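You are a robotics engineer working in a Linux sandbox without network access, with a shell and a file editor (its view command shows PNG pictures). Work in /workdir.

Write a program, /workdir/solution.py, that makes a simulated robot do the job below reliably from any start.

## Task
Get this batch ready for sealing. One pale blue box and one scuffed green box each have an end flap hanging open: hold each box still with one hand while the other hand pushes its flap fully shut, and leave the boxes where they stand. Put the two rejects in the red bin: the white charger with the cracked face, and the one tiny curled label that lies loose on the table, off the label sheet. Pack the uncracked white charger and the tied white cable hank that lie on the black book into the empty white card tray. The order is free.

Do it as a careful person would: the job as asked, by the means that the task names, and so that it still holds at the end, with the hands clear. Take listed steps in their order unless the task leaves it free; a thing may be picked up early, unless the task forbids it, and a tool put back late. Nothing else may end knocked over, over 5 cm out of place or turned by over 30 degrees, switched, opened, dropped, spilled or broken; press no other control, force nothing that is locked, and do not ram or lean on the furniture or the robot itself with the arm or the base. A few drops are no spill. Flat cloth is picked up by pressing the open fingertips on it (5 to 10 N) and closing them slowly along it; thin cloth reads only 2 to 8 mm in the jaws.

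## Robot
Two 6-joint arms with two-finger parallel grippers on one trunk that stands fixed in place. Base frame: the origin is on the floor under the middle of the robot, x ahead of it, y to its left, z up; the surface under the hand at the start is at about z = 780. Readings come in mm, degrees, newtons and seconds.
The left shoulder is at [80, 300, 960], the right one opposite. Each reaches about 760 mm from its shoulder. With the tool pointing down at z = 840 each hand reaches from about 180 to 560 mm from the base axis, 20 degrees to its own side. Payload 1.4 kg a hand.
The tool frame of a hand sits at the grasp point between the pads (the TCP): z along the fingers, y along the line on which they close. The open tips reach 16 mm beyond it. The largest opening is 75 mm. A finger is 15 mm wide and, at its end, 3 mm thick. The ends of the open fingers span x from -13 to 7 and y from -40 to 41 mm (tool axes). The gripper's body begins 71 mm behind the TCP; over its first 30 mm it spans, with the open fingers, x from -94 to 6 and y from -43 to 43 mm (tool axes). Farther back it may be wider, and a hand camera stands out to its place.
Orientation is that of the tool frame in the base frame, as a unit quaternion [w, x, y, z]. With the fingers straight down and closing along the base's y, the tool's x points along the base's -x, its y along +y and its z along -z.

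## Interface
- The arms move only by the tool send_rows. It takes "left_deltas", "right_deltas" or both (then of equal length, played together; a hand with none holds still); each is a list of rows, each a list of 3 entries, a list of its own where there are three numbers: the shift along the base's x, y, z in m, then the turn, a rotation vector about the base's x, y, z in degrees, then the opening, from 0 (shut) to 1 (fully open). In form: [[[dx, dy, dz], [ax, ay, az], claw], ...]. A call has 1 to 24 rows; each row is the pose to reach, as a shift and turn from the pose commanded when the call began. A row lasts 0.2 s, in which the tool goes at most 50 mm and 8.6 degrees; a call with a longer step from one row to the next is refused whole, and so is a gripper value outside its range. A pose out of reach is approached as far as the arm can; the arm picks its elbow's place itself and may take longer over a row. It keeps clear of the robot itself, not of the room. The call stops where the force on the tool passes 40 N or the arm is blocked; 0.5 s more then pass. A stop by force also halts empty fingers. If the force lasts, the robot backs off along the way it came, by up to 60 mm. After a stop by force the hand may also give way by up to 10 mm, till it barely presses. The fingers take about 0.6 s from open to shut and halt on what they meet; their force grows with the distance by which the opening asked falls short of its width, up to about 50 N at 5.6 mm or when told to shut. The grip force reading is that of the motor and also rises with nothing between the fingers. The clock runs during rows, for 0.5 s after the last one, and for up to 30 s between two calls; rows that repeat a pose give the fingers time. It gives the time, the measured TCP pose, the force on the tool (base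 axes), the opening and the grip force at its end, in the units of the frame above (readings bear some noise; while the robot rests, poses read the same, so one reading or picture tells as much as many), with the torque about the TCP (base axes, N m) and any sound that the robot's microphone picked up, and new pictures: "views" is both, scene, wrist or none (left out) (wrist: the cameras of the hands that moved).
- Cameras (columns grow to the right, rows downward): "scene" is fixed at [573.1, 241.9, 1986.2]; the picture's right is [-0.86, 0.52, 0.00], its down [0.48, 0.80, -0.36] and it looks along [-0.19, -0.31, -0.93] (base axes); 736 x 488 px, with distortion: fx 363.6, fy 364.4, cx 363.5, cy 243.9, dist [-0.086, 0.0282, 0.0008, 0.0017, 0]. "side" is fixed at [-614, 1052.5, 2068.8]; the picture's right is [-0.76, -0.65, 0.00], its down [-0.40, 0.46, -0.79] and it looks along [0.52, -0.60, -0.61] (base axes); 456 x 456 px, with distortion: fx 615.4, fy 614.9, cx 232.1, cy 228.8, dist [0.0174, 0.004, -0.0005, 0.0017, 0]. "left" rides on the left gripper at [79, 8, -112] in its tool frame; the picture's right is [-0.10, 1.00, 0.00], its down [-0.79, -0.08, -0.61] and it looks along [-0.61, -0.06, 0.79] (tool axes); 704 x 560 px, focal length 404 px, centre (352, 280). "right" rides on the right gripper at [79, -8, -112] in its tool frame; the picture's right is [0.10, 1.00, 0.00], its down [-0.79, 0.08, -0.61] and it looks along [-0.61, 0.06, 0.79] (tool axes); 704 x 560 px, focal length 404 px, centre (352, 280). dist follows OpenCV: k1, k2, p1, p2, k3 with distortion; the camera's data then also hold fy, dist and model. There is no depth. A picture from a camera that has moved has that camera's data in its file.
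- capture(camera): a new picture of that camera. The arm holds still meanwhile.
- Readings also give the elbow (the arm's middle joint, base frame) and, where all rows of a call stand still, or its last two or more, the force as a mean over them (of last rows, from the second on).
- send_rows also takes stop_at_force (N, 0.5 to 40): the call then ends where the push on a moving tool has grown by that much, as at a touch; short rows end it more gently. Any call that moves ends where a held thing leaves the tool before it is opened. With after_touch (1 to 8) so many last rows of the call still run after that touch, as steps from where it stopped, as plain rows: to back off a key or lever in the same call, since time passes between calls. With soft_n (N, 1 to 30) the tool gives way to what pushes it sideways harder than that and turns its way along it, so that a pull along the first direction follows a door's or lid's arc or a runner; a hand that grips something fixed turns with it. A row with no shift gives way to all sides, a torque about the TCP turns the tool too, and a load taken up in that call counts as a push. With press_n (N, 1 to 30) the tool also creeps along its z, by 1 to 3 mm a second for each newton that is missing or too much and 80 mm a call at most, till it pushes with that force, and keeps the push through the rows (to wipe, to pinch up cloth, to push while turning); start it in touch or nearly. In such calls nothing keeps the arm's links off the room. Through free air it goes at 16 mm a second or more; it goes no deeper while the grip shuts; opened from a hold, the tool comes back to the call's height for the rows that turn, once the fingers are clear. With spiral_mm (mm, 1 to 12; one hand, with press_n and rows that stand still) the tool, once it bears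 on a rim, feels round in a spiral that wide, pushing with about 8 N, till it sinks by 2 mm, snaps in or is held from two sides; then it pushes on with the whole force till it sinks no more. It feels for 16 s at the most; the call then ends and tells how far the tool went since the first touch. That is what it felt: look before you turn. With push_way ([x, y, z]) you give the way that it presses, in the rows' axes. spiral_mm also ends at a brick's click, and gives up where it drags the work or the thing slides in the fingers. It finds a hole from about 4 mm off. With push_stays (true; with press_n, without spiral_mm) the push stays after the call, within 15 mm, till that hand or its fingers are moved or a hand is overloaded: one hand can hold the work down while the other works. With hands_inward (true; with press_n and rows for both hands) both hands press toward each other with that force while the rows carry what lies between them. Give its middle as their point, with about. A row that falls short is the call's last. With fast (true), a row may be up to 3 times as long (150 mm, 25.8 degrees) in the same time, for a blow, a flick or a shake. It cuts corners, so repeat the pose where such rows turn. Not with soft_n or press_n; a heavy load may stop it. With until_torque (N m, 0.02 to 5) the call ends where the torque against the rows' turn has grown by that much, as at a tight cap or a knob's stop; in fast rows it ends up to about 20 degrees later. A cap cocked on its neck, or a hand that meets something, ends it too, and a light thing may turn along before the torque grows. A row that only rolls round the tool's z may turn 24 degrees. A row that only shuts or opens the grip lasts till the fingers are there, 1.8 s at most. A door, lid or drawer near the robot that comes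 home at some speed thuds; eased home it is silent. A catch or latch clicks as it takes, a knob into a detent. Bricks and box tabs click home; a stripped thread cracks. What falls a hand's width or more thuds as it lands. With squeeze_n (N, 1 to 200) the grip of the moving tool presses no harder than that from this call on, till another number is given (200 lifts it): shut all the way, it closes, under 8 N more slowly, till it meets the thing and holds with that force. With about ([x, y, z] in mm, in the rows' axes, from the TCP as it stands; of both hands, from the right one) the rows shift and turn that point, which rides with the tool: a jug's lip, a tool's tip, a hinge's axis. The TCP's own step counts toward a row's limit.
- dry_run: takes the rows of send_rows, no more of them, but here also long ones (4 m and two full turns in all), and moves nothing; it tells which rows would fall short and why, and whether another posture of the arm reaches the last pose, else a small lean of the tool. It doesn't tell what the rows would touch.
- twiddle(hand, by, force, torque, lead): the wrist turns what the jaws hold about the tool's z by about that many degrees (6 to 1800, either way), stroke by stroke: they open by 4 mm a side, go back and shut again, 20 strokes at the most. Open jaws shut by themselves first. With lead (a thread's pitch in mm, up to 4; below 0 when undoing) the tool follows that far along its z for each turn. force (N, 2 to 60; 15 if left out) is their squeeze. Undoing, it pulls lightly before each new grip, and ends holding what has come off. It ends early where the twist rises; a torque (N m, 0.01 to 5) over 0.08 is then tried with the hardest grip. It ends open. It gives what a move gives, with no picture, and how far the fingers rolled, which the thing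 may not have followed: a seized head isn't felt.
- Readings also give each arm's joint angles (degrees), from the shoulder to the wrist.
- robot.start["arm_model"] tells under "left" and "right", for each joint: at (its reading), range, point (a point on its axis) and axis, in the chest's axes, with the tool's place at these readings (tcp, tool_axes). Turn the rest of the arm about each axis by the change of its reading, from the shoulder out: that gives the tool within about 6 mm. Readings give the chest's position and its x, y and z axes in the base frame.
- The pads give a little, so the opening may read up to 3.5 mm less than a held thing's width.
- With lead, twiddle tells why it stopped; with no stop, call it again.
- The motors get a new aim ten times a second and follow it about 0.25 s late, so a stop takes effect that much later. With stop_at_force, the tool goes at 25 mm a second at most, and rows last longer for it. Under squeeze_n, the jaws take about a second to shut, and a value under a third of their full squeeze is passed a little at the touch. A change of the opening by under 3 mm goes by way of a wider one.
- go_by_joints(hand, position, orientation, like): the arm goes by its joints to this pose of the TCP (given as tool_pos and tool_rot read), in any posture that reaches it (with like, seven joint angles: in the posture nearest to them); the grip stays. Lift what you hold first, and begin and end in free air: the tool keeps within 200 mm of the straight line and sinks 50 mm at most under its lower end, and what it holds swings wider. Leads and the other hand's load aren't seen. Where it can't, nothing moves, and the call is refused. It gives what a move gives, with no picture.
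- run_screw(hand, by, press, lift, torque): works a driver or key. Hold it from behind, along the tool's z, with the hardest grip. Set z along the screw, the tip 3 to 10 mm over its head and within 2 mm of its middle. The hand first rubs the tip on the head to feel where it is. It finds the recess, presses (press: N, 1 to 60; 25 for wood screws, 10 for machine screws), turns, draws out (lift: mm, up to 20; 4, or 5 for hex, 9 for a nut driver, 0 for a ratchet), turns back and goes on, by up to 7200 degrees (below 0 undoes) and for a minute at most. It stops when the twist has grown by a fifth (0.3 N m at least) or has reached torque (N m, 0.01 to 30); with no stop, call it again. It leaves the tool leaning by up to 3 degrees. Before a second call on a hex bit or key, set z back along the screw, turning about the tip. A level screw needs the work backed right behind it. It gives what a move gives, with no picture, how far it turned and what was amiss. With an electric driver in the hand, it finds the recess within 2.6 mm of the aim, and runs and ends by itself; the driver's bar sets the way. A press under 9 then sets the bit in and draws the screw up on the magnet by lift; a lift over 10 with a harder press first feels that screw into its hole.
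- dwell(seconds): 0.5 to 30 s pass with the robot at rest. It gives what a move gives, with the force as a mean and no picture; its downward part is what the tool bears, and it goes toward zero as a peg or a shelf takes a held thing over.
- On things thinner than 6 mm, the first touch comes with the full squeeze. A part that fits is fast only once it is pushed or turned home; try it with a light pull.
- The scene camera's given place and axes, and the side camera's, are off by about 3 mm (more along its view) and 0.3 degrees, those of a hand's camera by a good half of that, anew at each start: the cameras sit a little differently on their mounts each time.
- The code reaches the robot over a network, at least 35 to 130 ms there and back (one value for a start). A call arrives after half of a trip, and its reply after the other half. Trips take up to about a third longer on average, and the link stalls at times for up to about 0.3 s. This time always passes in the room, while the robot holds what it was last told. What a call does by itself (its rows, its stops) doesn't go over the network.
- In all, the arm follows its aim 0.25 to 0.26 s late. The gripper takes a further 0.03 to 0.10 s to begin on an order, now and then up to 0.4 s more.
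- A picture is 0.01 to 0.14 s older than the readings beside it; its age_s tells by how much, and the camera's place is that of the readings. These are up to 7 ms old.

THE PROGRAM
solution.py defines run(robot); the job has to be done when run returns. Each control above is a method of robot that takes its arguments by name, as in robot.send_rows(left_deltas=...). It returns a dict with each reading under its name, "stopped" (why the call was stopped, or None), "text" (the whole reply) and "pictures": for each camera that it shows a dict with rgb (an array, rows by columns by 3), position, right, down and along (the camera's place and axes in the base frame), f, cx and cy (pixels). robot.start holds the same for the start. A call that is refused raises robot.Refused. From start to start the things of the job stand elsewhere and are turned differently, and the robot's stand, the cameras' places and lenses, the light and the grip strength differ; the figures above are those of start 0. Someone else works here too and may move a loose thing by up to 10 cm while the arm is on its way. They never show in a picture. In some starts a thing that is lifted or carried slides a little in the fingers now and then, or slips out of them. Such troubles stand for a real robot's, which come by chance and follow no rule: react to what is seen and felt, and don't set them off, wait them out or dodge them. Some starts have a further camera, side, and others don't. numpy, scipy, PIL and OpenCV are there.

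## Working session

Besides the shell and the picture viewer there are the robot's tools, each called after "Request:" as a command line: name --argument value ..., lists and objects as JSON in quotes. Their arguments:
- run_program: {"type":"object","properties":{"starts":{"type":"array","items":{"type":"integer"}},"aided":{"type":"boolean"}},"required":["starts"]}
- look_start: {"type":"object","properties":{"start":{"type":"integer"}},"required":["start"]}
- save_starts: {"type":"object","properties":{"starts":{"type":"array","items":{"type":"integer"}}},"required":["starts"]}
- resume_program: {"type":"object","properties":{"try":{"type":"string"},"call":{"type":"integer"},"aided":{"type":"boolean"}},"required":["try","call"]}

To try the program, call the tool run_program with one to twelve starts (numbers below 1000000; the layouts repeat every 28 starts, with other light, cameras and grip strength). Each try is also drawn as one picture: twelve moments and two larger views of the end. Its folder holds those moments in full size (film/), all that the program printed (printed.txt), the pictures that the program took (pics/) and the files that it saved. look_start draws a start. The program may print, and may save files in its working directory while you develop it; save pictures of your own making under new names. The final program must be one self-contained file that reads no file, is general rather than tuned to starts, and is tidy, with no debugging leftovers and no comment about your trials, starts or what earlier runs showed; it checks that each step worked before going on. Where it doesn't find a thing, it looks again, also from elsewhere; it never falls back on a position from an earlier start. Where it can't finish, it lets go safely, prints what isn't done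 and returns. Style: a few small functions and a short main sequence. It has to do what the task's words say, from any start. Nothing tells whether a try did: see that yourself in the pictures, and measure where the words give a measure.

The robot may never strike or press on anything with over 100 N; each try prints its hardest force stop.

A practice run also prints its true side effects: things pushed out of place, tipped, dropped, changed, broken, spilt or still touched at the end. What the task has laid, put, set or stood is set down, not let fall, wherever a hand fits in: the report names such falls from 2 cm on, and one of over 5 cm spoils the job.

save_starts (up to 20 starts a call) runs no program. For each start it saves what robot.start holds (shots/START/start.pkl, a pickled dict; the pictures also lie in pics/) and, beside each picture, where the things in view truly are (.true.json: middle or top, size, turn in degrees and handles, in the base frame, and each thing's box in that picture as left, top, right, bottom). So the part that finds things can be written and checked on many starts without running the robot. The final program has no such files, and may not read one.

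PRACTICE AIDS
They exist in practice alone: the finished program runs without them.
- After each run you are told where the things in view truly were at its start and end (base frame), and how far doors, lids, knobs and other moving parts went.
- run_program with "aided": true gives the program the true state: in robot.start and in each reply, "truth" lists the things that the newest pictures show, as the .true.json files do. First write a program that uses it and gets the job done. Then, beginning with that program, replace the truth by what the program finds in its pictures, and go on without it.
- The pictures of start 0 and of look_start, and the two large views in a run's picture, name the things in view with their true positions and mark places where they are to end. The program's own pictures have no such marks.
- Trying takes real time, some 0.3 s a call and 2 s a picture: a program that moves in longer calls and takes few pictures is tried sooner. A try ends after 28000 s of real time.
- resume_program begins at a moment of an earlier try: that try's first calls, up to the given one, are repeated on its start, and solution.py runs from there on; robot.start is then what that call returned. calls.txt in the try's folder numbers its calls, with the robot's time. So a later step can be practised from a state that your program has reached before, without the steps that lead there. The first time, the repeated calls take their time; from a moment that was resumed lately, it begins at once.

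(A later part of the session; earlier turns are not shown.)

Request:
run_program --starts '[106,107,108,109,110,111,113,118]'

```text
start 106: the program ran to its end; ended at 531 s after 237 calls; force stops 0; side effects: none; picture: runs/054_start106/film.png
truly, at the start (base frame, mm): unsealed speaker box middle [470.0, -210.0, 811.0], turned -90.0 degrees; flap of the unsealed speaker box middle [379.0, -210.0, 801.0], turned to 51.4 degrees (shut 0.0, open 70.0); scuffed charger box middle [320.0, -40.0, 799.0], turned 0.0 degrees; flap of the scuffed charger box middle [320.0, -128.0, 802.0], turned to 47.6 degrees (shut 0.0, open 70.0); cracked wall charger middle [417.0, -412.0, 793.0], turned 85.0 degrees; reject bin top [438.0, -564.0, 784.0], turned 112.0 degrees; curled stray label middle [380.0, -350.0, 780.0], turned -90.0 degrees; wall charger middle [499.0, 283.0, 806.0], turned 20.0 degrees; card tray inside top [493.0, 16.0, 782.0], turned 126.0 degrees; tied cable hank middle [444.0, 205.0, 801.0], turned -91.0 degrees; curled stray label end middle [374.0, -350.0, 784.0], turned to -64.0 degrees (shut 0.0, open 90.0); tally book middle [450.0, 270.0, 786.0], turned 0.0 degrees; pocket speaker middle [476.0, -210.0, 805.0], turned -90.0 degrees; flap of the sealed charger box marked c middle [602.0, -321.0, 832.0], turned to 0.0 degrees (shut 0.0, open 70.0); flap of the sealed charger box marked b middle [598.0, -319.0, 799.0], turned to 0.0 degrees (shut 0.0, open 70.0); seal label middle [607.0, -432.0, 899.0], turned 94.0 degrees
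truly, at the end (base frame, mm): unsealed speaker box middle [471.0, -210.0, 811.0], turned -90.0 degrees; flap of the unsealed speaker box middle [406.0, -210.0, 812.0], turned to -0.0 degrees (shut 0.0, open 70.0); scuffed charger box middle [320.0, -39.0, 799.0], turned 0.0 degrees; flap of the scuffed charger box middle [320.0, -113.0, 796.0], turned to 0.0 degrees (shut 0.0, open 70.0); cracked wall charger middle [417.0, -572.0, 799.0], turned 108.0 degrees; reject bin top [438.0, -564.0, 784.0], turned 112.0 degrees; wall charger middle [478.0, -5.0, 797.0], turned 29.0 degrees; card tray inside top [492.0, 15.0, 782.0], turned 125.0 degrees; tied cable hank middle [523.0, 33.0, 791.0], turned -145.0 degrees; reject bin middle [438.0, -564.0, 842.0], turned 112.0 degrees
truly, parts that move: flap of the unsealed speaker box turns from 0 (shut) to 70 (open) degrees: 51.4 at the start, -0 to 51.6 on the way, -0 at the end; flap of the scuffed charger box turns from 0 (shut) to 70 (open) degrees: 47.6 at the start, 0 to 47.9 on the way, 0 at the end; curled stray label end turns from 0 (shut) to 90 (open) degrees: -64 at the start, -130 to -64 on the way, -130 at the end; flap of the sealed charger box marked c turns from 0 (shut) to 70 (open) degrees: 0 at the start, 0 to 0 on the way, 0 at the end; flap of the sealed charger box marked b turns from 0 (shut) to 70 (open) degrees: 0 at the start, 0 to 0 on the way, 0 at the end; seal end of the sealed speaker box marked f turns from 0 (shut) to 90 (open) degrees: 90 at the start, 90 to 90 on the way, 90 at the end; rear flap of the scuffed charger box turns from 0 (shut) to 70 (open) degrees: 0 at the start, 0 to 0 on the way, 0 at the end; end of the label in the first column of the first  turns from 0 (shut)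 to 90 (open) degrees: -0 at the start, -0 to -0 on the way, -0 at the end

start 107: the program ran to its end; ended at 577 s after 248 calls; force stops 0; side effects: none; picture: runs/054_start107/film.png
truly, at the start (base frame, mm): unsealed speaker box middle [470.0, -160.0, 811.0], turned -90.0 degrees; flap of the unsealed speaker box middle [379.0, -160.0, 801.0], turned to 51.4 degrees (shut 0.0, open 70.0); scuffed charger box middle [320.0, 10.0, 799.0], turned 0.0 degrees; flap of the scuffed charger box middle [320.0, -78.0, 802.0], turned to 47.6 degrees (shut 0.0, open 70.0); cracked wall charger middle [501.0, -250.0, 793.0], turned 113.0 degrees; reject bin top [297.0, -525.0, 784.0], turned 0.0 degrees; curled stray label middle [380.0, -300.0, 780.0], turned -90.0 degrees; wall charger middle [411.0, 390.0, 806.0], turned 176.0 degrees; card tray inside top [483.0, 27.0, 782.0], turned -103.0 degrees; tied cable hank middle [470.0, 336.0, 801.0], turned -6.0 degrees; curled stray label end middle [374.0, -300.0, 784.0], turned to -64.0 degrees (shut 0.0, open 90.0); tally book middle [450.0, 320.0, 786.0], turned 0.0 degrees; pocket speaker middle [476.0, -160.0, 805.0], turned -90.0 degrees; flap of the sealed charger box marked c middle [602.0, -271.0, 832.0], turned to 0.0 degrees (shut 0.0, open 70.0); seal label middle [596.0, -269.0, 811.0], turned 97.0 degrees; seal label middle [598.0, -258.0, 820.0], turned -83.0 degrees
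truly, at the end (base frame, mm): unsealed speaker box middle [471.0, -160.0, 811.0], turned -90.0 degrees; flap of the unsealed speaker box middle [406.0, -160.0, 812.0], turned to -0.0 degrees (shut 0.0, open 70.0); scuffed charger box middle [320.0, 10.0, 799.0], turned 0.0 degrees; flap of the scuffed charger box middle [320.0, -64.0, 796.0], turned to 0.0 degrees (shut 0.0, open 70.0); cracked wall charger middle [270.0, -522.0, 797.0], turned 90.0 degrees; reject bin top [297.0, -526.0, 784.0], turned 0.0 degrees; wall charger middle [463.0, 39.0, 797.0], turned 167.0 degrees; card tray inside top [483.0, 27.0, 782.0], turned -103.0 degrees; tied cable hank middle [514.0, 20.0, 791.0], turned 167.0 degrees; reject bin middle [297.0, -526.0, 842.0], turned 0.0 degrees
truly, parts that move: flap of the unsealed speaker box turns from 0 (shut) to 70 (open) degrees: 51.4 at the start, -0 to 51.6 on the way, -0 at the end; flap of the scuffed charger box turns from 0 (shut) to 70 (open) degrees: 47.6 at the start, -0 to 48.2 on the way, 0 at the end; curled stray label end turns from 0 (shut) to 90 (open) degrees: -64 at the start, -90.4 to -64 on the way, -88.3 at the end; flap of the sealed charger box marked c turns from 0 (shut) to 70 (open) degrees: 0 at the start, 0 to 0 on the way, 0 at the end; flap of the sealed speaker box marked f turns from 0 (shut) to 70 (open) degrees: -0 at the start, -0 to -0 on the way, -0 at the end; rear flap of the scuffed charger box turns from 0 (shut) to 70 (open) degrees: 0 at the start, 0 to 0 on the way, 0 at the end; end of the label in the first column of the first  turns from 0 (shut) to 90 (open) degrees: -0 at the start, -0 to -0 on the way, -0 at the end; end of the label in the second column of the first turns from 0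 (shut) to 90 (open) degrees: -0 at the start, -0 to -0 on the way, -0 at the end

start 108: the program ran to its end; ended at 529 s after 225 calls; force stops 0; side effects: none; picture: runs/054_start108/film.png
truly, at the start (base frame, mm): unsealed speaker box middle [520.0, -110.0, 811.0], turned -90.0 degrees; flap of the unsealed speaker box middle [429.0, -110.0, 801.0], turned to 51.4 degrees (shut 0.0, open 70.0); scuffed charger box middle [370.0, 60.0, 799.0], turned 0.0 degrees; flap of the scuffed charger box middle [370.0, -28.0, 802.0], turned to 47.6 degrees (shut 0.0, open 70.0); cracked wall charger middle [507.0, -238.0, 793.0], turned -118.0 degrees; reject bin top [521.0, -456.0, 784.0], turned -166.0 degrees; curled stray label middle [430.0, -250.0, 780.0], turned -90.0 degrees; wall charger middle [529.0, 429.0, 806.0], turned -48.0 degrees; card tray inside top [536.0, 56.0, 782.0], turned -132.0 degrees; tied cable hank middle [512.0, 327.0, 801.0], turned 115.0 degrees; tally book middle [500.0, 370.0, 786.0], turned 0.0 degrees; rear flap of the scuffed charger box middle [370.0, 134.0, 796.0], turned to 0.0 degrees (shut 0.0, open 70.0); reject bin middle [521.0, -456.0, 842.0], turned -166.0 degrees; pocket speaker middle [526.0, -110.0, 805.0], turned -90.0 degrees; seal end of the sealed speaker box marked f middle [661.0, -332.0, 903.0], turned to 90.0 degrees (shut 0.0, open 90.0); flap of the sealed charger box marked c middle [652.0, -221.0, 832.0], turned to 0.0 degrees (shut 0.0, open 70.0)
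truly, at the end (base frame, mm): unsealed speaker box middle [521.0, -110.0, 811.0], turned -90.0 degrees; flap of the unsealed speaker box middle [456.0, -110.0, 812.0], turned to -0.0 degrees (shut 0.0, open 70.0); scuffed charger box middle [370.0, 60.0, 799.0], turned 0.0 degrees; flap of the scuffed charger box middle [370.0, -14.0, 796.0], turned to 0.0 degrees (shut 0.0, open 70.0); cracked wall charger middle [511.0, -436.0, 797.0], turned -165.0 degrees; reject bin top [521.0, -456.0, 784.0], turned -166.0 degrees; wall charger middle [510.0, 67.0, 797.0], turned -44.0 degrees; card tray inside top [535.0, 56.0, 782.0], turned -132.0 degrees; tied cable hank middle [561.0, 34.0, 791.0], turned 138.0 degrees
truly, parts that move: flap of the unsealed speaker box turns from 0 (shut) to 70 (open) degrees: 51.4 at the start, -0 to 51.6 on the way, -0 at the end; flap of the scuffed charger box turns from 0 (shut) to 70 (open) degrees: 47.6 at the start, -0 to 47.8 on the way, 0 at the end; rear flap of the scuffed charger box turns from 0 (shut) to 70 (open) degrees: 0 at the start, 0 to 0 on the way, 0 at the end; seal end of the sealed speaker box marked f turns from 0 (shut) to 90 (open) degrees: 90 at the start, 90 to 90 on the way, 90 at the end; flap of the sealed charger box marked c turns from 0 (shut) to 70 (open) degrees: 0 at the start, 0 to 0 on the way, 0 at the end; flap of the loosely sealed speaker box turns from 0 (shut) to 70 (open) degrees: -0 at the start, -0 to -0 on the way, -0 at the end; end of the label in the first column of the first  turns from 0 (shut) to 90 (open) degrees: -0 at the start, -0 to -0 on the way, -0 at the end; end of the label in the first column of the second turns from 0 (shut) to 90 (open) degrees: 0 at the start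, 0 to 0 on the way, 0 at the end

start 109: the program ran to its end; ended at 538 s after 248 calls; force stops 0; side effects: tray was pushed out of place; picture: runs/054_start109/film.png
truly, at the start (base frame, mm): unsealed speaker box middle [570.0, -160.0, 811.0], turned -90.0 degrees; flap of the unsealed speaker box middle [479.0, -160.0, 801.0], turned to 51.4 degrees (shut 0.0, open 70.0); scuffed charger box middle [420.0, 10.0, 799.0], turned 0.0 degrees; flap of the scuffed charger box middle [420.0, -78.0, 802.0], turned to 47.6 degrees (shut 0.0, open 70.0); cracked wall charger middle [546.0, -324.0, 793.0], turned 117.0 degrees; reject bin top [389.0, -479.0, 784.0], turned -92.0 degrees; curled stray label middle [480.0, -300.0, 780.0], turned -90.0 degrees; wall charger middle [543.0, 375.0, 806.0], turned -18.0 degrees; card tray inside top [743.0, 132.0, 782.0], turned 74.0 degrees; tied cable hank middle [584.0, 268.0, 801.0], turned -93.0 degrees; curled stray label end middle [474.0, -300.0, 784.0], turned to -64.0 degrees (shut 0.0, open 90.0); tally book middle [550.0, 320.0, 786.0], turned 0.0 degrees; reject bin middle [389.0, -479.0, 842.0], turned -92.0 degrees; rear flap of the scuffed charger box middle [420.0, 84.0, 796.0], turned to 0.0 degrees (shut 0.0, open 70.0); flap of the sealed charger box marked b middle [698.0, -269.0, 799.0], turned to 0.0 degrees (shut 0.0, open 70.0); seal end of the sealed speaker box marked f middle [711.0, -382.0, 903.0], turned to 90.0 degrees (shut 0.0, open 90.0)
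truly, at the end (base frame, mm): unsealed speaker box middle [573.0, -159.0, 811.0], turned -90.0 degrees; flap of the unsealed speaker box middle [508.0, -159.0, 812.0], turned to -0.0 degrees (shut 0.0, open 70.0); scuffed charger box middle [420.0, 10.0, 799.0], turned 0.0 degrees; flap of the scuffed charger box middle [420.0, -64.0, 796.0], turned to 0.0 degrees (shut 0.0, open 70.0); cracked wall charger middle [349.0, -476.0, 797.0], turned 89.0 degrees; reject bin top [389.0, -479.0, 784.0], turned -92.0 degrees; wall charger middle [679.0, 132.0, 797.0], turned -95.0 degrees; card tray inside top [692.0, 150.0, 782.0], turned 79.0 degrees; tied cable hank middle [700.0, 179.0, 791.0], turned -100.0 degrees; reject bin middle [389.0, -479.0, 842.0], turned -92.0 degrees
truly, parts that move: flap of the unsealed speaker box turns from 0 (shut) to 70 (open) degrees: 51.4 at the start, -0 to 51.5 on the way, -0 at the end; flap of the scuffed charger box turns from 0 (shut) to 70 (open) degrees: 47.6 at the start, -0 to 47.8 on the way, 0 at the end; curled stray label end turns from 0 (shut) to 90 (open) degrees: -64 at the start, -82.2 to 0 on the way, 0 at the end; rear flap of the scuffed charger box turns from 0 (shut) to 70 (open) degrees: 0 at the start, 0 to 0 on the way, 0 at the end; flap of the sealed charger box marked b turns from 0 (shut) to 70 (open) degrees: 0 at the start, 0 to 0 on the way, 0 at the end; seal end of the sealed speaker box marked f turns from 0 (shut) to 90 (open) degrees: 90 at the start, 90 to 90 on the way, 90 at the end; flap of the loosely sealed speaker box turns from 0 (shut) to 70 (open) degrees: -0 at the start, -0 to -0 on the way, -0 at the end; flap of the sealed speaker box marked e turns from 0 (shut) to 70 (open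) degrees: 0 at the start, 0 to 0 on the way, 0 at the end

start 110: the program ran to its end; ended at 754 s after 299 calls; force stops 1, the hardest at 40 N; side effects: none; picture: runs/054_start110/film.png
truly, at the start (base frame, mm): unsealed speaker box middle [570.0, -110.0, 811.0], turned -90.0 degrees; flap of the unsealed speaker box middle [479.0, -110.0, 801.0], turned to 51.4 degrees (shut 0.0, open 70.0); scuffed charger box middle [420.0, 60.0, 799.0], turned 0.0 degrees; flap of the scuffed charger box middle [420.0, -28.0, 802.0], turned to 47.6 degrees (shut 0.0, open 70.0); cracked wall charger middle [571.0, -221.0, 793.0], turned 73.0 degrees; reject bin top [534.0, -473.0, 784.0], turned -15.0 degrees; curled stray label middle [480.0, -250.0, 780.0], turned -90.0 degrees; wall charger middle [533.0, 441.0, 806.0], turned 29.0 degrees; card tray inside top [588.0, 92.0, 782.0], turned -116.0 degrees; tied cable hank middle [602.0, 314.0, 801.0], turned -29.0 degrees; curled stray label end middle [474.0, -250.0, 784.0], turned to -64.0 degrees (shut 0.0, open 90.0); rear flap of the scuffed charger box middle [420.0, 134.0, 796.0], turned to 0.0 degrees (shut 0.0, open 70.0); tally book middle [550.0, 370.0, 786.0], turned 0.0 degrees; reject bin middle [534.0, -473.0, 842.0], turned -15.0 degrees; card tray middle [420.0, 60.0, 796.0], turned 0.0 degrees; pocket speaker middle [576.0, -110.0, 805.0], turned -90.0 degrees
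truly, at the end (base frame, mm): unsealed speaker box middle [573.0, -110.0, 811.0], turned -89.0 degrees; flap of the unsealed speaker box middle [508.0, -111.0, 812.0], turned to -0.0 degrees (shut 0.0, open 70.0); scuffed charger box middle [421.0, 61.0, 799.0], turned 0.0 degrees; flap of the scuffed charger box middle [421.0, -13.0, 796.0], turned to 0.0 degrees (shut 0.0, open 70.0); cracked wall charger middle [556.0, -485.0, 797.0], turned 154.0 degrees; reject bin top [534.0, -473.0, 784.0], turned -15.0 degrees; wall charger middle [565.0, 91.0, 797.0], turned -26.0 degrees; card tray inside top [587.0, 92.0, 782.0], turned -116.0 degrees; tied cable hank middle [626.0, 76.0, 791.0], turned -30.0 degrees
truly, parts that move: flap of the unsealed speaker box turns from 0 (shut) to 70 (open) degrees: 51.4 at the start, -0 to 51.5 on the way, -0 at the end; flap of the scuffed charger box turns from 0 (shut) to 70 (open) degrees: 47.6 at the start, -0 to 47.9 on the way, 0 at the end; curled stray label end turns from 0 (shut) to 90 (open) degrees: -64 at the start, -130 to -64 on the way, -129.8 at the end; rear flap of the scuffed charger box turns from 0 (shut) to 70 (open) degrees: 0 at the start, 0 to 0 on the way, 0 at the end; flap of the sealed speaker box marked f turns from 0 (shut) to 70 (open) degrees: -0 at the start, -0 to -0 on the way, -0 at the end; flap of the sealed charger box marked c turns from 0 (shut) to 70 (open) degrees: 0 at the start, 0 to 0 on the way, 0 at the end; flap of the loosely sealed speaker box turns from 0 (shut) to 70 (open) degrees: -0 at the start, -0 to -0 on the way, -0 at the end; end of the label in the first column of the first  turns from 0 (shut) to 90 (open) degrees: -0 at the start, -0 to -0 on the way, -0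 at the end

start 111: the program ran to its end; ended at 636 s after 272 calls; force stops 0; side effects: none; picture: runs/054_start111/film.png
truly, at the start (base frame, mm): unsealed speaker box middle [570.0, -110.0, 811.0], turned -90.0 degrees; flap of the unsealed speaker box middle [479.0, -110.0, 801.0], turned to 51.4 degrees (shut 0.0, open 70.0); scuffed charger box middle [420.0, 60.0, 799.0], turned 0.0 degrees; flap of the scuffed charger box middle [420.0, -28.0, 802.0], turned to 47.6 degrees (shut 0.0, open 70.0); cracked wall charger middle [569.0, -225.0, 793.0], turned 140.0 degrees; reject bin top [489.0, -418.0, 784.0], turned 88.0 degrees; curled stray label middle [480.0, -250.0, 780.0], turned -90.0 degrees; wall charger middle [565.0, 430.0, 806.0], turned 79.0 degrees; card tray inside top [574.0, 115.0, 782.0], turned -14.0 degrees; tied cable hank middle [517.0, 324.0, 801.0], turned 176.0 degrees; rear flap of the scuffed charger box middle [420.0, 134.0, 796.0], turned to 0.0 degrees (shut 0.0, open 70.0); tally book middle [550.0, 370.0, 786.0], turned 0.0 degrees; curled stray label end middle [474.0, -250.0, 784.0], turned to -64.0 degrees (shut 0.0, open 90.0); reject bin middle [489.0, -418.0, 842.0], turned 88.0 degrees; card tray middle [420.0, 60.0, 796.0], turned 0.0 degrees; card tray middle [574.0, 115.0, 793.0], turned -14.0 degrees
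truly, at the end (base frame, mm): unsealed speaker box middle [573.0, -110.0, 811.0], turned -89.0 degrees; flap of the unsealed speaker box middle [507.0, -111.0, 812.0], turned to -0.0 degrees (shut 0.0, open 70.0); scuffed charger box middle [420.0, 60.0, 799.0], turned 0.0 degrees; flap of the scuffed charger box middle [420.0, -14.0, 796.0], turned to 0.0 degrees (shut 0.0, open 70.0); cracked wall charger middle [501.0, -424.0, 797.0], turned 97.0 degrees; reject bin top [489.0, -418.0, 784.0], turned 88.0 degrees; curled stray label middle [478.0, -250.0, 780.0], turned -97.0 degrees; wall charger middle [589.0, 134.0, 797.0], turned 82.0 degrees; card tray inside top [575.0, 114.0, 782.0], turned -14.0 degrees; tied cable hank middle [574.0, 87.0, 791.0], turned -112.0 degrees; reject bin middle [489.0, -418.0, 842.0], turned 88.0 degrees
truly, parts that move: flap of the unsealed speaker box turns from 0 (shut) to 70 (open) degrees: 51.4 at the start, -0 to 52.1 on the way, -0 at the end; flap of the scuffed charger box turns from 0 (shut) to 70 (open) degrees: 47.6 at the start, -0 to 47.9 on the way, 0 at the end; rear flap of the scuffed charger box turns from 0 (shut) to 70 (open) degrees: 0 at the start, 0 to 0 on the way, 0 at the end; curled stray label end turns from 0 (shut) to 90 (open) degrees: -64 at the start, -130 to -64 on the way, -130 at the end; seal end of the sealed speaker box marked f turns from 0 (shut) to 90 (open) degrees: 90 at the start, 90 to 90 on the way, 90 at the end; flap of the sealed speaker box marked f turns from 0 (shut) to 70 (open) degrees: -0 at the start, -0 to -0 on the way, -0 at the end; seal end of the loosely sealed speaker box turns from 0 (shut) to 90 (open) degrees: 22 at the start, 22 to 22 on the way, 22 at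 the end; end of the label in the first column of the first  turns from 0 (shut) to 90 (open) degrees: -0 at the start, -0 to -0 on the way, -0 at the end

start 113: the program ran to its end; ended at 561 s after 261 calls; force stops 0; side effects: none; picture: runs/054_start113/film.png
truly, at the start (base frame, mm): unsealed speaker box middle [570.0, -160.0, 811.0], turned -90.0 degrees; flap of the unsealed speaker box middle [479.0, -160.0, 801.0], turned to 51.4 degrees (shut 0.0, open 70.0); scuffed charger box middle [420.0, 10.0, 799.0], turned 0.0 degrees; flap of the scuffed charger box middle [420.0, -78.0, 802.0], turned to 47.6 degrees (shut 0.0, open 70.0); cracked wall charger middle [597.0, -421.0, 793.0], turned -81.0 degrees; reject bin top [548.0, -615.0, 784.0], turned 123.0 degrees; curled stray label middle [480.0, -300.0, 780.0], turned -90.0 degrees; wall charger middle [533.0, 371.0, 806.0], turned -149.0 degrees; card tray inside top [570.0, 138.0, 782.0], turned 3.0 degrees; tied cable hank middle [590.0, 284.0, 801.0], turned -67.0 degrees; curled stray label end middle [474.0, -300.0, 784.0], turned to -64.0 degrees (shut 0.0, open 90.0); tally book middle [550.0, 320.0, 786.0], turned 0.0 degrees; rear flap of the scuffed charger box middle [420.0, 84.0, 796.0], turned to 0.0 degrees (shut 0.0, open 70.0); card tray middle [570.0, 138.0, 793.0], turned 3.0 degrees; flap of the sealed charger box marked c middle [702.0, -271.0, 832.0], turned to 0.0 degrees (shut 0.0, open 70.0); flap of the sealed charger box marked b middle [698.0, -269.0, 799.0], turned to 0.0 degrees (shut 0.0, open 70.0)
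truly, at the end (base frame, mm): unsealed speaker box middle [573.0, -160.0, 811.0], turned -90.0 degrees; flap of the unsealed speaker box middle [508.0, -160.0, 812.0], turned to -0.0 degrees (shut 0.0, open 70.0); scuffed charger box middle [419.0, 10.0, 799.0], turned 0.0 degrees; flap of the scuffed charger box middle [420.0, -64.0, 796.0], turned to 0.0 degrees (shut 0.0, open 70.0); cracked wall charger middle [534.0, -602.0, 797.0], turned -157.0 degrees; reject bin top [548.0, -615.0, 784.0], turned 123.0 degrees; wall charger middle [559.0, 158.0, 797.0], turned -81.0 degrees; card tray inside top [570.0, 138.0, 782.0], turned 3.0 degrees; tied cable hank middle [576.0, 108.0, 791.0], turned -88.0 degrees
truly, parts that move: flap of the unsealed speaker box turns from 0 (shut) to 70 (open) degrees: 51.4 at the start, -0 to 51.5 on the way, -0 at the end; flap of the scuffed charger box turns from 0 (shut) to 70 (open) degrees: 47.6 at the start, -0 to 48 on the way, 0 at the end; curled stray label end turns from 0 (shut) to 90 (open) degrees: -64 at the start, -90.2 to 12.3 on the way, 12.3 at the end; rear flap of the scuffed charger box turns from 0 (shut) to 70 (open) degrees: 0 at the start, 0 to 0 on the way, 0 at the end; flap of the sealed charger box marked c turns from 0 (shut) to 70 (open) degrees: 0 at the start, 0 to 0 on the way, 0 at the end; flap of the sealed charger box marked b turns from 0 (shut) to 70 (open) degrees: 0 at the start, 0 to 0 on the way, 0 at the end; flap of the sealed speaker box marked f turns from 0 (shut) to 70 (open) degrees: -0 at the start, -0 to -0 on the way, -0 at the end; flap of the sealed speaker box marked d turns from 0 (shut) to 70 (open) degrees: 0 at the start, 0 to 0 on the way, 0 at the end

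start 118: the program ran to its end; ended at 533 s after 236 calls; force stops 0; side effects: none; picture: runs/054_start118/film.png
truly, at the start (base frame, mm): unsealed speaker box middle [520.0, -210.0, 811.0], turned -90.0 degrees; flap of the unsealed speaker box middle [429.0, -210.0, 801.0], turned to 51.4 degrees (shut 0.0, open 70.0); scuffed charger box middle [370.0, -40.0, 799.0], turned 0.0 degrees; flap of the scuffed charger box middle [370.0, -128.0, 802.0], turned to 47.6 degrees (shut 0.0, open 70.0); cracked wall charger middle [566.0, -425.0, 793.0], turned 71.0 degrees; reject bin top [493.0, -651.0, 784.0], turned 144.0 degrees; curled stray label middle [430.0, -350.0, 780.0], turned -90.0 degrees; wall charger middle [506.0, 311.0, 806.0], turned -82.0 degrees; card tray inside top [540.0, -40.0, 782.0], turned -112.0 degrees; tied cable hank middle [508.0, 219.0, 801.0], turned -169.0 degrees; tally book middle [500.0, 270.0, 786.0], turned 0.0 degrees; pocket speaker middle [526.0, -210.0, 805.0], turned -90.0 degrees; flap of the sealed charger box marked c middle [652.0, -321.0, 832.0], turned to 0.0 degrees (shut 0.0, open 70.0); flap of the sealed charger box marked b middle [648.0, -319.0, 799.0], turned to 0.0 degrees (shut 0.0, open 70.0); flap of the sealed speaker box marked f middle [658.0, -431.0, 874.0], turned to -0.0 degrees (shut 0.0, open 70.0); seal end of the sealed speaker box marked f middle [661.0, -432.0, 903.0], turned to 90.0 degrees (shut 0.0, open 90.0)
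truly, at the end (base frame, mm): unsealed speaker box middle [521.0, -210.0, 811.0], turned -90.0 degrees; flap of the unsealed speaker box middle [456.0, -210.0, 812.0], turned to -0.0 degrees (shut 0.0, open 70.0); scuffed charger box middle [370.0, -39.0, 799.0], turned 0.0 degrees; flap of the scuffed charger box middle [370.0, -113.0, 796.0], turned to 0.0 degrees (shut 0.0, open 70.0); cracked wall charger middle [524.0, -651.0, 803.0], turned -19.0 degrees; reject bin top [493.0, -651.0, 784.0], turned 144.0 degrees; wall charger middle [543.0, -13.0, 797.0], turned -119.0 degrees; card tray inside top [540.0, -41.0, 782.0], turned -111.0 degrees; tied cable hank middle [526.0, -62.0, 791.0], turned -110.0 degrees; reject bin middle [493.0, -651.0, 842.0], turned 144.0 degrees
truly, parts that move: flap of the unsealed speaker box turns from 0 (shut) to 70 (open) degrees: 51.4 at the start, -0 to 51.5 on the way, -0 at the end; flap of the scuffed charger box turns from 0 (shut) to 70 (open) degrees: 47.6 at the start, -0 to 48.5 on the way, 0 at the end; flap of the sealed charger box marked c turns from 0 (shut) to 70 (open) degrees: 0 at the start, 0 to 0 on the way, 0 at the end; flap of the sealed charger box marked b turns from 0 (shut) to 70 (open) degrees: 0 at the start, 0 to 0 on the way, 0 at the end; flap of the sealed speaker box marked f turns from 0 (shut) to 70 (open) degrees: -0 at the start, -0 to -0 on the way, -0 at the end; seal end of the sealed speaker box marked f turns from 0 (shut) to 90 (open) degrees: 90 at the start, 90 to 90 on the way, 90 at the end; flap of the sealed speaker box marked d turns from 0 (shut) to 70 (open) degrees: 0 at the start, 0 to 0 on the way, 0 at the end; end of the label in the third column of the first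  turns from 0 (shut) to 90 (open) degrees: -0 at the start, -0 to -0 on the way, -0 at the end
```

```bash
cd /workdir/dev; python3 sm.py 054; for s in 111; do echo == $s; awk '/> search right label/{f=1} /> pick_up right cracked/{f=0} f' ../runs/054_start$s/log.txt | cut -c1-130 | grep -v "^ *[0-9]* *[0-9.]* r .*w [0-9.]*  $" | head -120; done
```

```text
== 054_start106 END calls 237 clock 530.8 cpu 172
  @137    137 LOST [420.5 206.8 883.3] 0.0 stopped in row 16 (left hand): the held thing left the tool; the commanded pose is now the measured one 
  @137 !! pick_up left hank tray the hank slipped from the fingers
  @138 > search left hank @138
   lower 0 0 0 6 -1 0 -0 -1 1
== 054_start107 END calls 248 clock 576.8 cpu 172
  @105 !! pick_up left charger tray the charger is no longer where it was
  @122    122 LOST [417.  295.  908.4] 0.0 stopped in row 1 (left hand): the held thing left the tool; the commanded pose is now the measured one 
  @122 !! pick_up left charger tray the charger slipped from the fingers
  @122 > search left charger charger on edge @122
   lower -1 -2 -1 5 -0 -3 1 0 2
== 054_start108 END calls 225 clock 529.0 cpu 165
   lower -1 -2 -0 -0 0 2 1 2
== 054_start109 END calls 248 clock 538.4 cpu 161
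  @149 > search left tray @150
   lower -1 -1 -4 -0 -0 5 -0 3
== 054_start110 END calls 299 clock 753.8 cpu 279
  @44 ['stops so far: 1, the hardest at 40 N', 'stopped in row 1 (right hand): the force on the tool passed its limit at 40 N (the readings are from after the stop); the commanded pose is now the measured o
  @45 ['stops so far: 1, the hardest at 40 N']
  @46 ['stops so far: 1, the hardest at 40 N']
  @48 ['stops so far: 1, the hardest at 40 N']
  @49 ['stops so far: 1, the hardest at 40 N']
  @51 ['stops so far: 1, the hardest at 40 N']
  @53 ['stops so far: 1, the hardest at 40 N']
  @54 ['stops so far: 1, the hardest at 40 N']
  @55 ['stops so far: 1, the hardest at 40 N']
  @56 ['stops so far: 1, the hardest at 40 N']
  @57 ['stops so far: 1, the hardest at 40 N']
  @58 ['stops so far: 1, the hardest at 40 N']
  @59 ['stops so far: 1, the hardest at 40 N']
  @60 ['stops so far: 1, the hardest at 40 N']
  @61 ['stops so far: 1, the hardest at 40 N']
  @62 ['stops so far: 1, the hardest at 40 N']
  @63 ['stops so far: 1, the hardest at 40 N']
  @65 ['stops so far: 1, the hardest at 40 N']
  @67 ['stops so far: 1, the hardest at 40 N']
  @69 ['stops so far: 1, the hardest at 40 N']
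  @70 ['stops so far: 1, the hardest at 40 N']
  @72 ['stops so far: 1, the hardest at 40 N']
  @74 ['stops so far: 1, the hardest at 40 N']
  @75 ['stops so far: 1, the hardest at 40 N']
  @77 ['stops so far: 1, the hardest at 40 N']
  @78 ['stops so far: 1, the hardest at 40 N']
  @80 ['stops so far: 1, the hardest at 40 N']
  @82 ['stops so far: 1, the hardest at 40 N']
  @83 ['stops so far: 1, the hardest at 40 N']
  @85 ['stops so far: 1, the hardest at 40 N']
  @87 ['stops so far: 1, the hardest at 40 N']
  @89 ['stops so far: 1, the hardest at 40 N']
  @90 ['stops so far: 1, the hardest at 40 N']
  @92 ['stops so far: 1, the hardest at 40 N']
  @93 ['stops so far: 1, the hardest at 40 N']
  @95 ['stops so far: 1, the hardest at 40 N']
  @96 ['stops so far: 1, the hardest at 40 N']
  @97 ['stops so far: 1, the hardest at 40 N']
  @98 ['stops so far: 1, the hardest at 40 N']
  @99 ['stops so far: 1, the hardest at 40 N']
  @100 ['stops so far: 1, the hardest at 40 N']
  @101 ['stops so far: 1, the hardest at 40 N']
  @103 ['stops so far: 1, the hardest at 40 N']
  @104 ['stops so far: 1, the hardest at 40 N']
  @105 ['stops so far: 1, the hardest at 40 N']
  @107 ['stops so far: 1, the hardest at 40 N']
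  @108 ['stops so far: 1, the hardest at 40 N']
  @110 ['stops so far: 1, the hardest at 40 N']
  @111 ['stops so far: 1, the hardest at 40 N']
  @112 ['stops so far: 1, the hardest at 40 N']
  @113 ['stops so far: 1, the hardest at 40 N']
  @114 ['stops so far: 1, the hardest at 40 N']
  @115 ['stops so far: 1, the hardest at 40 N']
  @116 ['stops so far: 1, the hardest at 40 N']
  @117 ['stops so far: 1, the hardest at 40 N']
  @118 ['stops so far: 1, the hardest at 40 N']
  @119 ['stops so far: 1, the hardest at 40 N']
  @120 ['stops so far: 1, the hardest at 40 N']
  @122 ['stops so far: 1, the hardest at 40 N']
  @124 ['stops so far: 1, the hardest at 40 N']
  @125 ['stops so far: 1, the hardest at 40 N']
  @127 ['stops so far: 1, the hardest at 40 N']
  @128 ['stops so far: 1, the hardest at 40 N']
  @130 ['stops so far: 1, the hardest at 40 N']
  @131 ['stops so far: 1, the hardest at 40 N']
  @132 ['stops so far: 1, the hardest at 40 N']
  @133 ['stops so far: 1, the hardest at 40 N']
  @134 ['stops so far: 1, the hardest at 40 N']
  @135 ['stops so far: 1, the hardest at 40 N']
  @136 ['stops so far: 1, the hardest at 40 N']
  @137 ['stops so far: 1, the hardest at 40 N']
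  @139 ['stops so far: 1, the hardest at 40 N']
  @141 ['stops so far: 1, the hardest at 40 N']
  @143 ['stops so far: 1, the hardest at 40 N']
  @144 ['stops so far: 1, the hardest at 40 N']
  @145 ['stops so far: 1, the hardest at 40 N']
  @146 ['stops so far: 1, the hardest at 40 N']
  @147 ['stops so far: 1, the hardest at 40 N']
  @148 ['stops so far: 1, the hardest at 40 N']
  @149 ['stops so far: 1, the hardest at 40 N']
  @150 ['stops so far: 1, the hardest at 40 N']
  @151 ['stops so far: 1, the hardest at 40 N']
  @152 ['stops so far: 1, the hardest at 40 N']
  @153 ['stops so far: 1, the hardest at 40 N']
  @154 ['stops so far: 1, the hardest at 40 N']
  @156 ['stops so far: 1, the hardest at 40 N']
  @158 ['stops so far: 1, the hardest at 40 N']
  @160 ['stops so far: 1, the hardest at 40 N']
  @161 ['stops so far: 1, the hardest at 40 N']
  @162 ['stops so far: 1, the hardest at 40 N']
  @163 ['stops so far: 1, the hardest at 40 N']
  @164 ['stops so far: 1, the hardest at 40 N']
  @165 ['stops so far: 1, the hardest at 40 N']
  @166 ['stops so far: 1, the hardest at 40 N']
  @167 ['stops so far: 1, the hardest at 40 N']
  @168 ['stops so far: 1, the hardest at 40 N']
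  @169 ['stops so far: 1, the hardest at 40 N']
  @170 ['stops so far: 1, the hardest at 40 N']
  @172 ['stops so far: 1, the hardest at 40 N']
  @173 ['stops so far: 1, the hardest at 40 N']
  @175 ['stops so far: 1, the hardest at 40 N']
  @176 ['stops so far: 1, the hardest at 40 N']
  @177 ['stops so far: 1, the hardest at 40 N']
  @179 ['stops so far: 1, the hardest at 40 N']
  @180 ['stops so far: 1, the hardest at 40 N']
  @181 ['stops so far: 1, the hardest at 40 N']
  @182 ['stops so far: 1, the hardest at 40 N']
  @183 ['stops so far: 1, the hardest at 40 N']
  @184 ['stops so far: 1, the hardest at 40 N']
  @185 ['stops so far: 1, the hardest at 40 N']
  @186 ['stops so far: 1, the hardest at 40 N']
  @187 ['stops so far: 1, the hardest at 40 N']
  @188 ['stops so far: 1, the hardest at 40 N']
  @190 ['stops so far: 1, the hardest at 40 N']
  @191 ['stops so far: 1, the hardest at 40 N']
  @193 ['stops so far: 1, the hardest at 40 N']
  @194 ['stops so far: 1, the hardest at 40 N']
  @195 ['stops so far: 1, the hardest at 40 N']
  @196 ['stops so far: 1, the hardest at 40 N']
  @198 ['stops so far: 1, the hardest at 40 N']
  @199 ['stops so far: 1, the hardest at 40 N']
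  @200 ['stops so far: 1, the hardest at 40 N']
  @201 ['stops so far: 1, the hardest at 40 N']
  @202 ['stops so far: 1, the hardest at 40 N']
  @203 ['stops so far: 1, the hardest at 40 N']
  @204 ['stops so far: 1, the hardest at 40 N']
  @205 ['stops so far: 1, the hardest at 40 N']
  @207 ['stops so far: 1, the hardest at 40 N']
  @208 ['stops so far: 1, the hardest at 40 N']
  @210 ['stops so far: 1, the hardest at 40 N']
  @211 ['stops so far: 1, the hardest at 40 N']
  @212 ['stops so far: 1, the hardest at 40 N']
  @214 ['stops so far: 1, the hardest at 40 N']
  @215 ['stops so far: 1, the hardest at 40 N']
  @216 ['stops so far: 1, the hardest at 40 N']
  @217 ['stops so far: 1, the hardest at 40 N']
  @218 ['stops so far: 1, the hardest at 40 N']
  @219 ['stops so far: 1, the hardest at 40 N']
  @220 ['stops so far: 1, the hardest at 40 N']
  @221 ['stops so far: 1, the hardest at 40 N']
  @224 ['stops so far: 1, the hardest at 40 N']
  @225 ['stops so far: 1, the hardest at 40 N']
  @226 ['stops so far: 1, the hardest at 40 N']
  @228 ['stops so far: 1, the hardest at 40 N']
  @229 ['stops so far: 1, the hardest at 40 N']
  @232 ['stops so far: 1, the hardest at 40 N']
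  @233 ['stops so far: 1, the hardest at 40 N']
  @235 ['stops so far: 1, the hardest at 40 N']
  @237 ['stops so far: 1, the hardest at 40 N']
  @238 ['stops so far: 1, the hardest at 40 N']
  @239 ['stops so far: 1, the hardest at 40 N']
  @241 ['stops so far: 1, the hardest at 40 N']
  @242 ['stops so far: 1, the hardest at 40 N']
  @243 ['stops so far: 1, the hardest at 40 N']
  @244 ['stops so far: 1, the hardest at 40 N']
  @245 ['stops so far: 1, the hardest at 40 N']
  @246 ['stops so far: 1, the hardest at 40 N']
  @248 ['stops so far: 1, the hardest at 40 N']
  @249 ['stops so far: 1, the hardest at 40 N']
  @250 ['stops so far: 1, the hardest at 40 N']
  @251 ['stops so far: 1, the hardest at 40 N']
  @252 ['stops so far: 1, the hardest at 40 N']
  @253 ['stops so far: 1, the hardest at 40 N']
  @255 ['stops so far: 1, the hardest at 40 N']
  @256 ['stops so far: 1, the hardest at 40 N']
  @257 ['stops so far: 1, the hardest at 40 N']
  @259 ['stops so far: 1, the hardest at 40 N']
  @260 ['stops so far: 1, the hardest at 40 N']
  @262 ['stops so far: 1, the hardest at 40 N']
  @263 ['stops so far: 1, the hardest at 40 N']
  @265 ['stops so far: 1, the hardest at 40 N']
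  @268 ['stops so far: 1, the hardest at 40 N']
  @269 ['stops so far: 1, the hardest at 40 N']
  @271 ['stops so far: 1, the hardest at 40 N']
  @273 ['stops so far: 1, the hardest at 40 N']
  @274 ['stops so far: 1, the hardest at 40 N']
  @275 ['stops so far: 1, the hardest at 40 N']
  @277 ['stops so far: 1, the hardest at 40 N']
  @278 ['stops so far: 1, the hardest at 40 N']
  @279 ['stops so far: 1, the hardest at 40 N']
  @280 ['stops so far: 1, the hardest at 40 N']
  @281 ['stops so far: 1, the hardest at 40 N']
  @283 ['stops so far: 1, the hardest at 40 N']
  @284 ['stops so far: 1, the hardest at 40 N']
  @285 ['stops so far: 1, the hardest at 40 N']
  @286 ['stops so far: 1, the hardest at 40 N']
  @287 ['stops so far: 1, the hardest at 40 N']
  @288 ['stops so far: 1, the hardest at 40 N']
  @289 ['stops so far: 1, the hardest at 40 N']
  @291 ['stops so far: 1, the hardest at 40 N']
  @292 ['stops so far: 1, the hardest at 40 N']
  @293 ['stops so far: 1, the hardest at 40 N']
  @295 ['stops so far: 1, the hardest at 40 N']
  @296 ['stops so far: 1, the hardest at 40 N']
  @298 ['stops so far: 1, the hardest at 40 N']
  @299 ['stops so far: 1, the hardest at 40 N']
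   lower 2 0 2 -0 -0 1 1 -0 -2 2
== 054_start111 END calls 272 clock 636.0 cpu 197
  @141 !! pick_up left hank tray the hank is no longer where it was
  @194 ['stops so far: 1', 'stopped in row 24 (left hand): the arm was blocked (hand on something outside); the commanded pose is now the measured one']
  @194 !! hold_down left blue box the left hand was stopped: stopped in row 24 (left hand): the arm was blocked (hand on something outsid
   lower 1 -3 -2 -1 -2 1 -1 4
== 054_start113 END calls 261 clock 561.2 cpu 160
  @119    119 LOST [526.  385.3 892.5] 0.0 stopped in row 15 (left hand): the held thing left the tool; the commanded pose is now the measured one 
  @119 !! pick_up left charger tray the charger slipped from the fingers
  @120 > search left charger charger on edge @120
   lower 0 1 -2 1 0 -1 1 -1 2
== 054_start118 END calls 236 clock 532.7 cpu 164
   lower 0 -2 -0 -1 2 1 -1 2
== 111
> search right label label face down @31
  look 38 right True 0.92/61 jump [ 1.4 -0.   1.5] 0.5
  best 38 label [ 474.9 -251.8  -90. ] 0.79 d  5.3s
  best 38 label face down [ 607.9 -225.6    3.2] 0.76 d  5.0s
> pick_up right label bin @38
  plan_grasp right label [ 478.4 -248.4  801.3] head 90 tilt -5 lean -0 w 32 cost 12 slack 19 0.3s
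  look 41 right True 1.00/16 jump [ 0.2 -0.1  0. ] 0.1
  best 41 label [ 475.3 -251.6  -88. ] 0.72 d [0.4 0.2 2. ] 4.4s
  look 43 right False 0.00/0 jump [0. 0. 0.] 0.0
  best 43 label [ 475.3 -253.1  -90.5] 0.74 d [ 0.  -1.5 -2.5] 5.9s
    44 135.0 r 1 [ 478.9 -249.8  812.4] err [ 0.6 -0.2 -2. ] 0.9 F [-4.3 -0.5  1.3] w 31.8 G 
    45 135.8 r 1 [ 478.9 -249.8  806.8] err [-0.7 -0.4 -2.4] 0.1 F [-2.4 -1.1  1. ] w 31.8 G 
    46 136.6 r 1 [ 478.9 -249.8  801.3] err [-0.6 -0.4  1.5] 0.1 F [-3.  -0.2  0.9] w 31.8 G 
  =lower 1.4557746319204625
    47 139.0 r 1 [ 478.3 -250.2  802.8] err [ 3.   0.4 -0.3] 0.7 F [0.7 0.5 1. ] w 0.0 G 
  look 50 right True 1.00/20 jump [0.1 0.1 0.2] 0.1
  best 50 label [ 475.  -254.2   -9.4] 0.44 d  5.3s
> set_down right bin @50
  plan_set_down right bin [ 506.4 -465.2  810.1] head 88 tilt -0 lean 0 w 32 cost 7 slack 10 2.3s
  best 53 bin [ 486.2 -419.6   88.7] 0.94 d [-7.  1.  1.] 0.0s
  best 53 bin [ 487.2 -416.6   87.7] 0.94 d [-6.  4.  0.] 0.2s
  =in_place True
  look 53 right True 0.63/49 jump [0.5 0.3 2.4] 0.2
  best 55 bin [ 484.6 -415.6   86.2] 0.94 d [-7.  5. -1.] 0.0s
  best 55 bin [ 485.6 -414.6   87.2] 0.94 d [-6.  6.  0.] 0.2s
  =in_place True
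  look 55 right True 0.91/43 jump [ 0.  -0.1  1.2] 0.1
    56 158.8 r 1 [ 517.4 -467.8  939.3] err [ 1.1 -0.7  2.4] 0.7 F [ 0.  -1.2  1. ] w 0.0 G 
    57 159.7 r 1 [ 517.4 -467.8  939.3] err [-1.4 -0.5 -2.9] 0.5 F [-11.2   2.1  -3.6] w 0.0 G 
    58 161.9 r 1 [ 504.3 -464.1  906.1] err [ 2.9 -1.3  3.8] 0.8 F [ 0.6 -1.2  1.4] w 0.0 G 
    59 162.9 r 1 [ 504.3 -464.1  906.1] err [-0.5  0.8 -1.8] 0.4 F [-2.7 -0.8 -0.3] w 0.0 G 
    60 164.9 r 1 [ 504.3 -464.1  874.1] err [-1.   0.3 -2.5] 0.8 F [ 1.5 -1.1  0.5] w 0.0 G 
    61 166.9 r 1 [ 504.3 -464.1  842.1] err [ 1.2 -0.1  3.7] 0.5 F [ 3.8 -2.   1.3] w 0.0 G 
    62 167.7 r 1 [ 504.3 -464.1  842.1] err [-1.3  0.3 -3.2] 0.1 F [-4.7  0.8  0.3] w 0.0 G 
    63 169.7 r 1 [ 504.3 -464.1  810.1] err [ 1.9 -0.6  1.9] 0.2 F [-0.7 -1.   2.3] w 0.0 G 
    64 170.5 r 1 [ 504.3 -464.1  810.1] err [-1.9  0.6 -2.9] 0.4 F [ 1.2 -0.5  0.2] w 0.0 G 
    65 171.3 r 1 [ 504.3 -464.1  807.2] err [-0.9  0.  -0.3] 0.3 F [-4.1  0.5  0.9] w 0.0 G 
  =lower -3.1725360755176553
    66 172.3 r 1 [ 503.4 -464.1  806.9] err [0.9 0.1 0.2] 0.3 F [ 1.8 -0.7  1.2] w 31.8 G 
  =clings False
  look 72 right True 0.85/46 jump [ 0.  -0.1  0.1] 0.0
  =lies_there True
```

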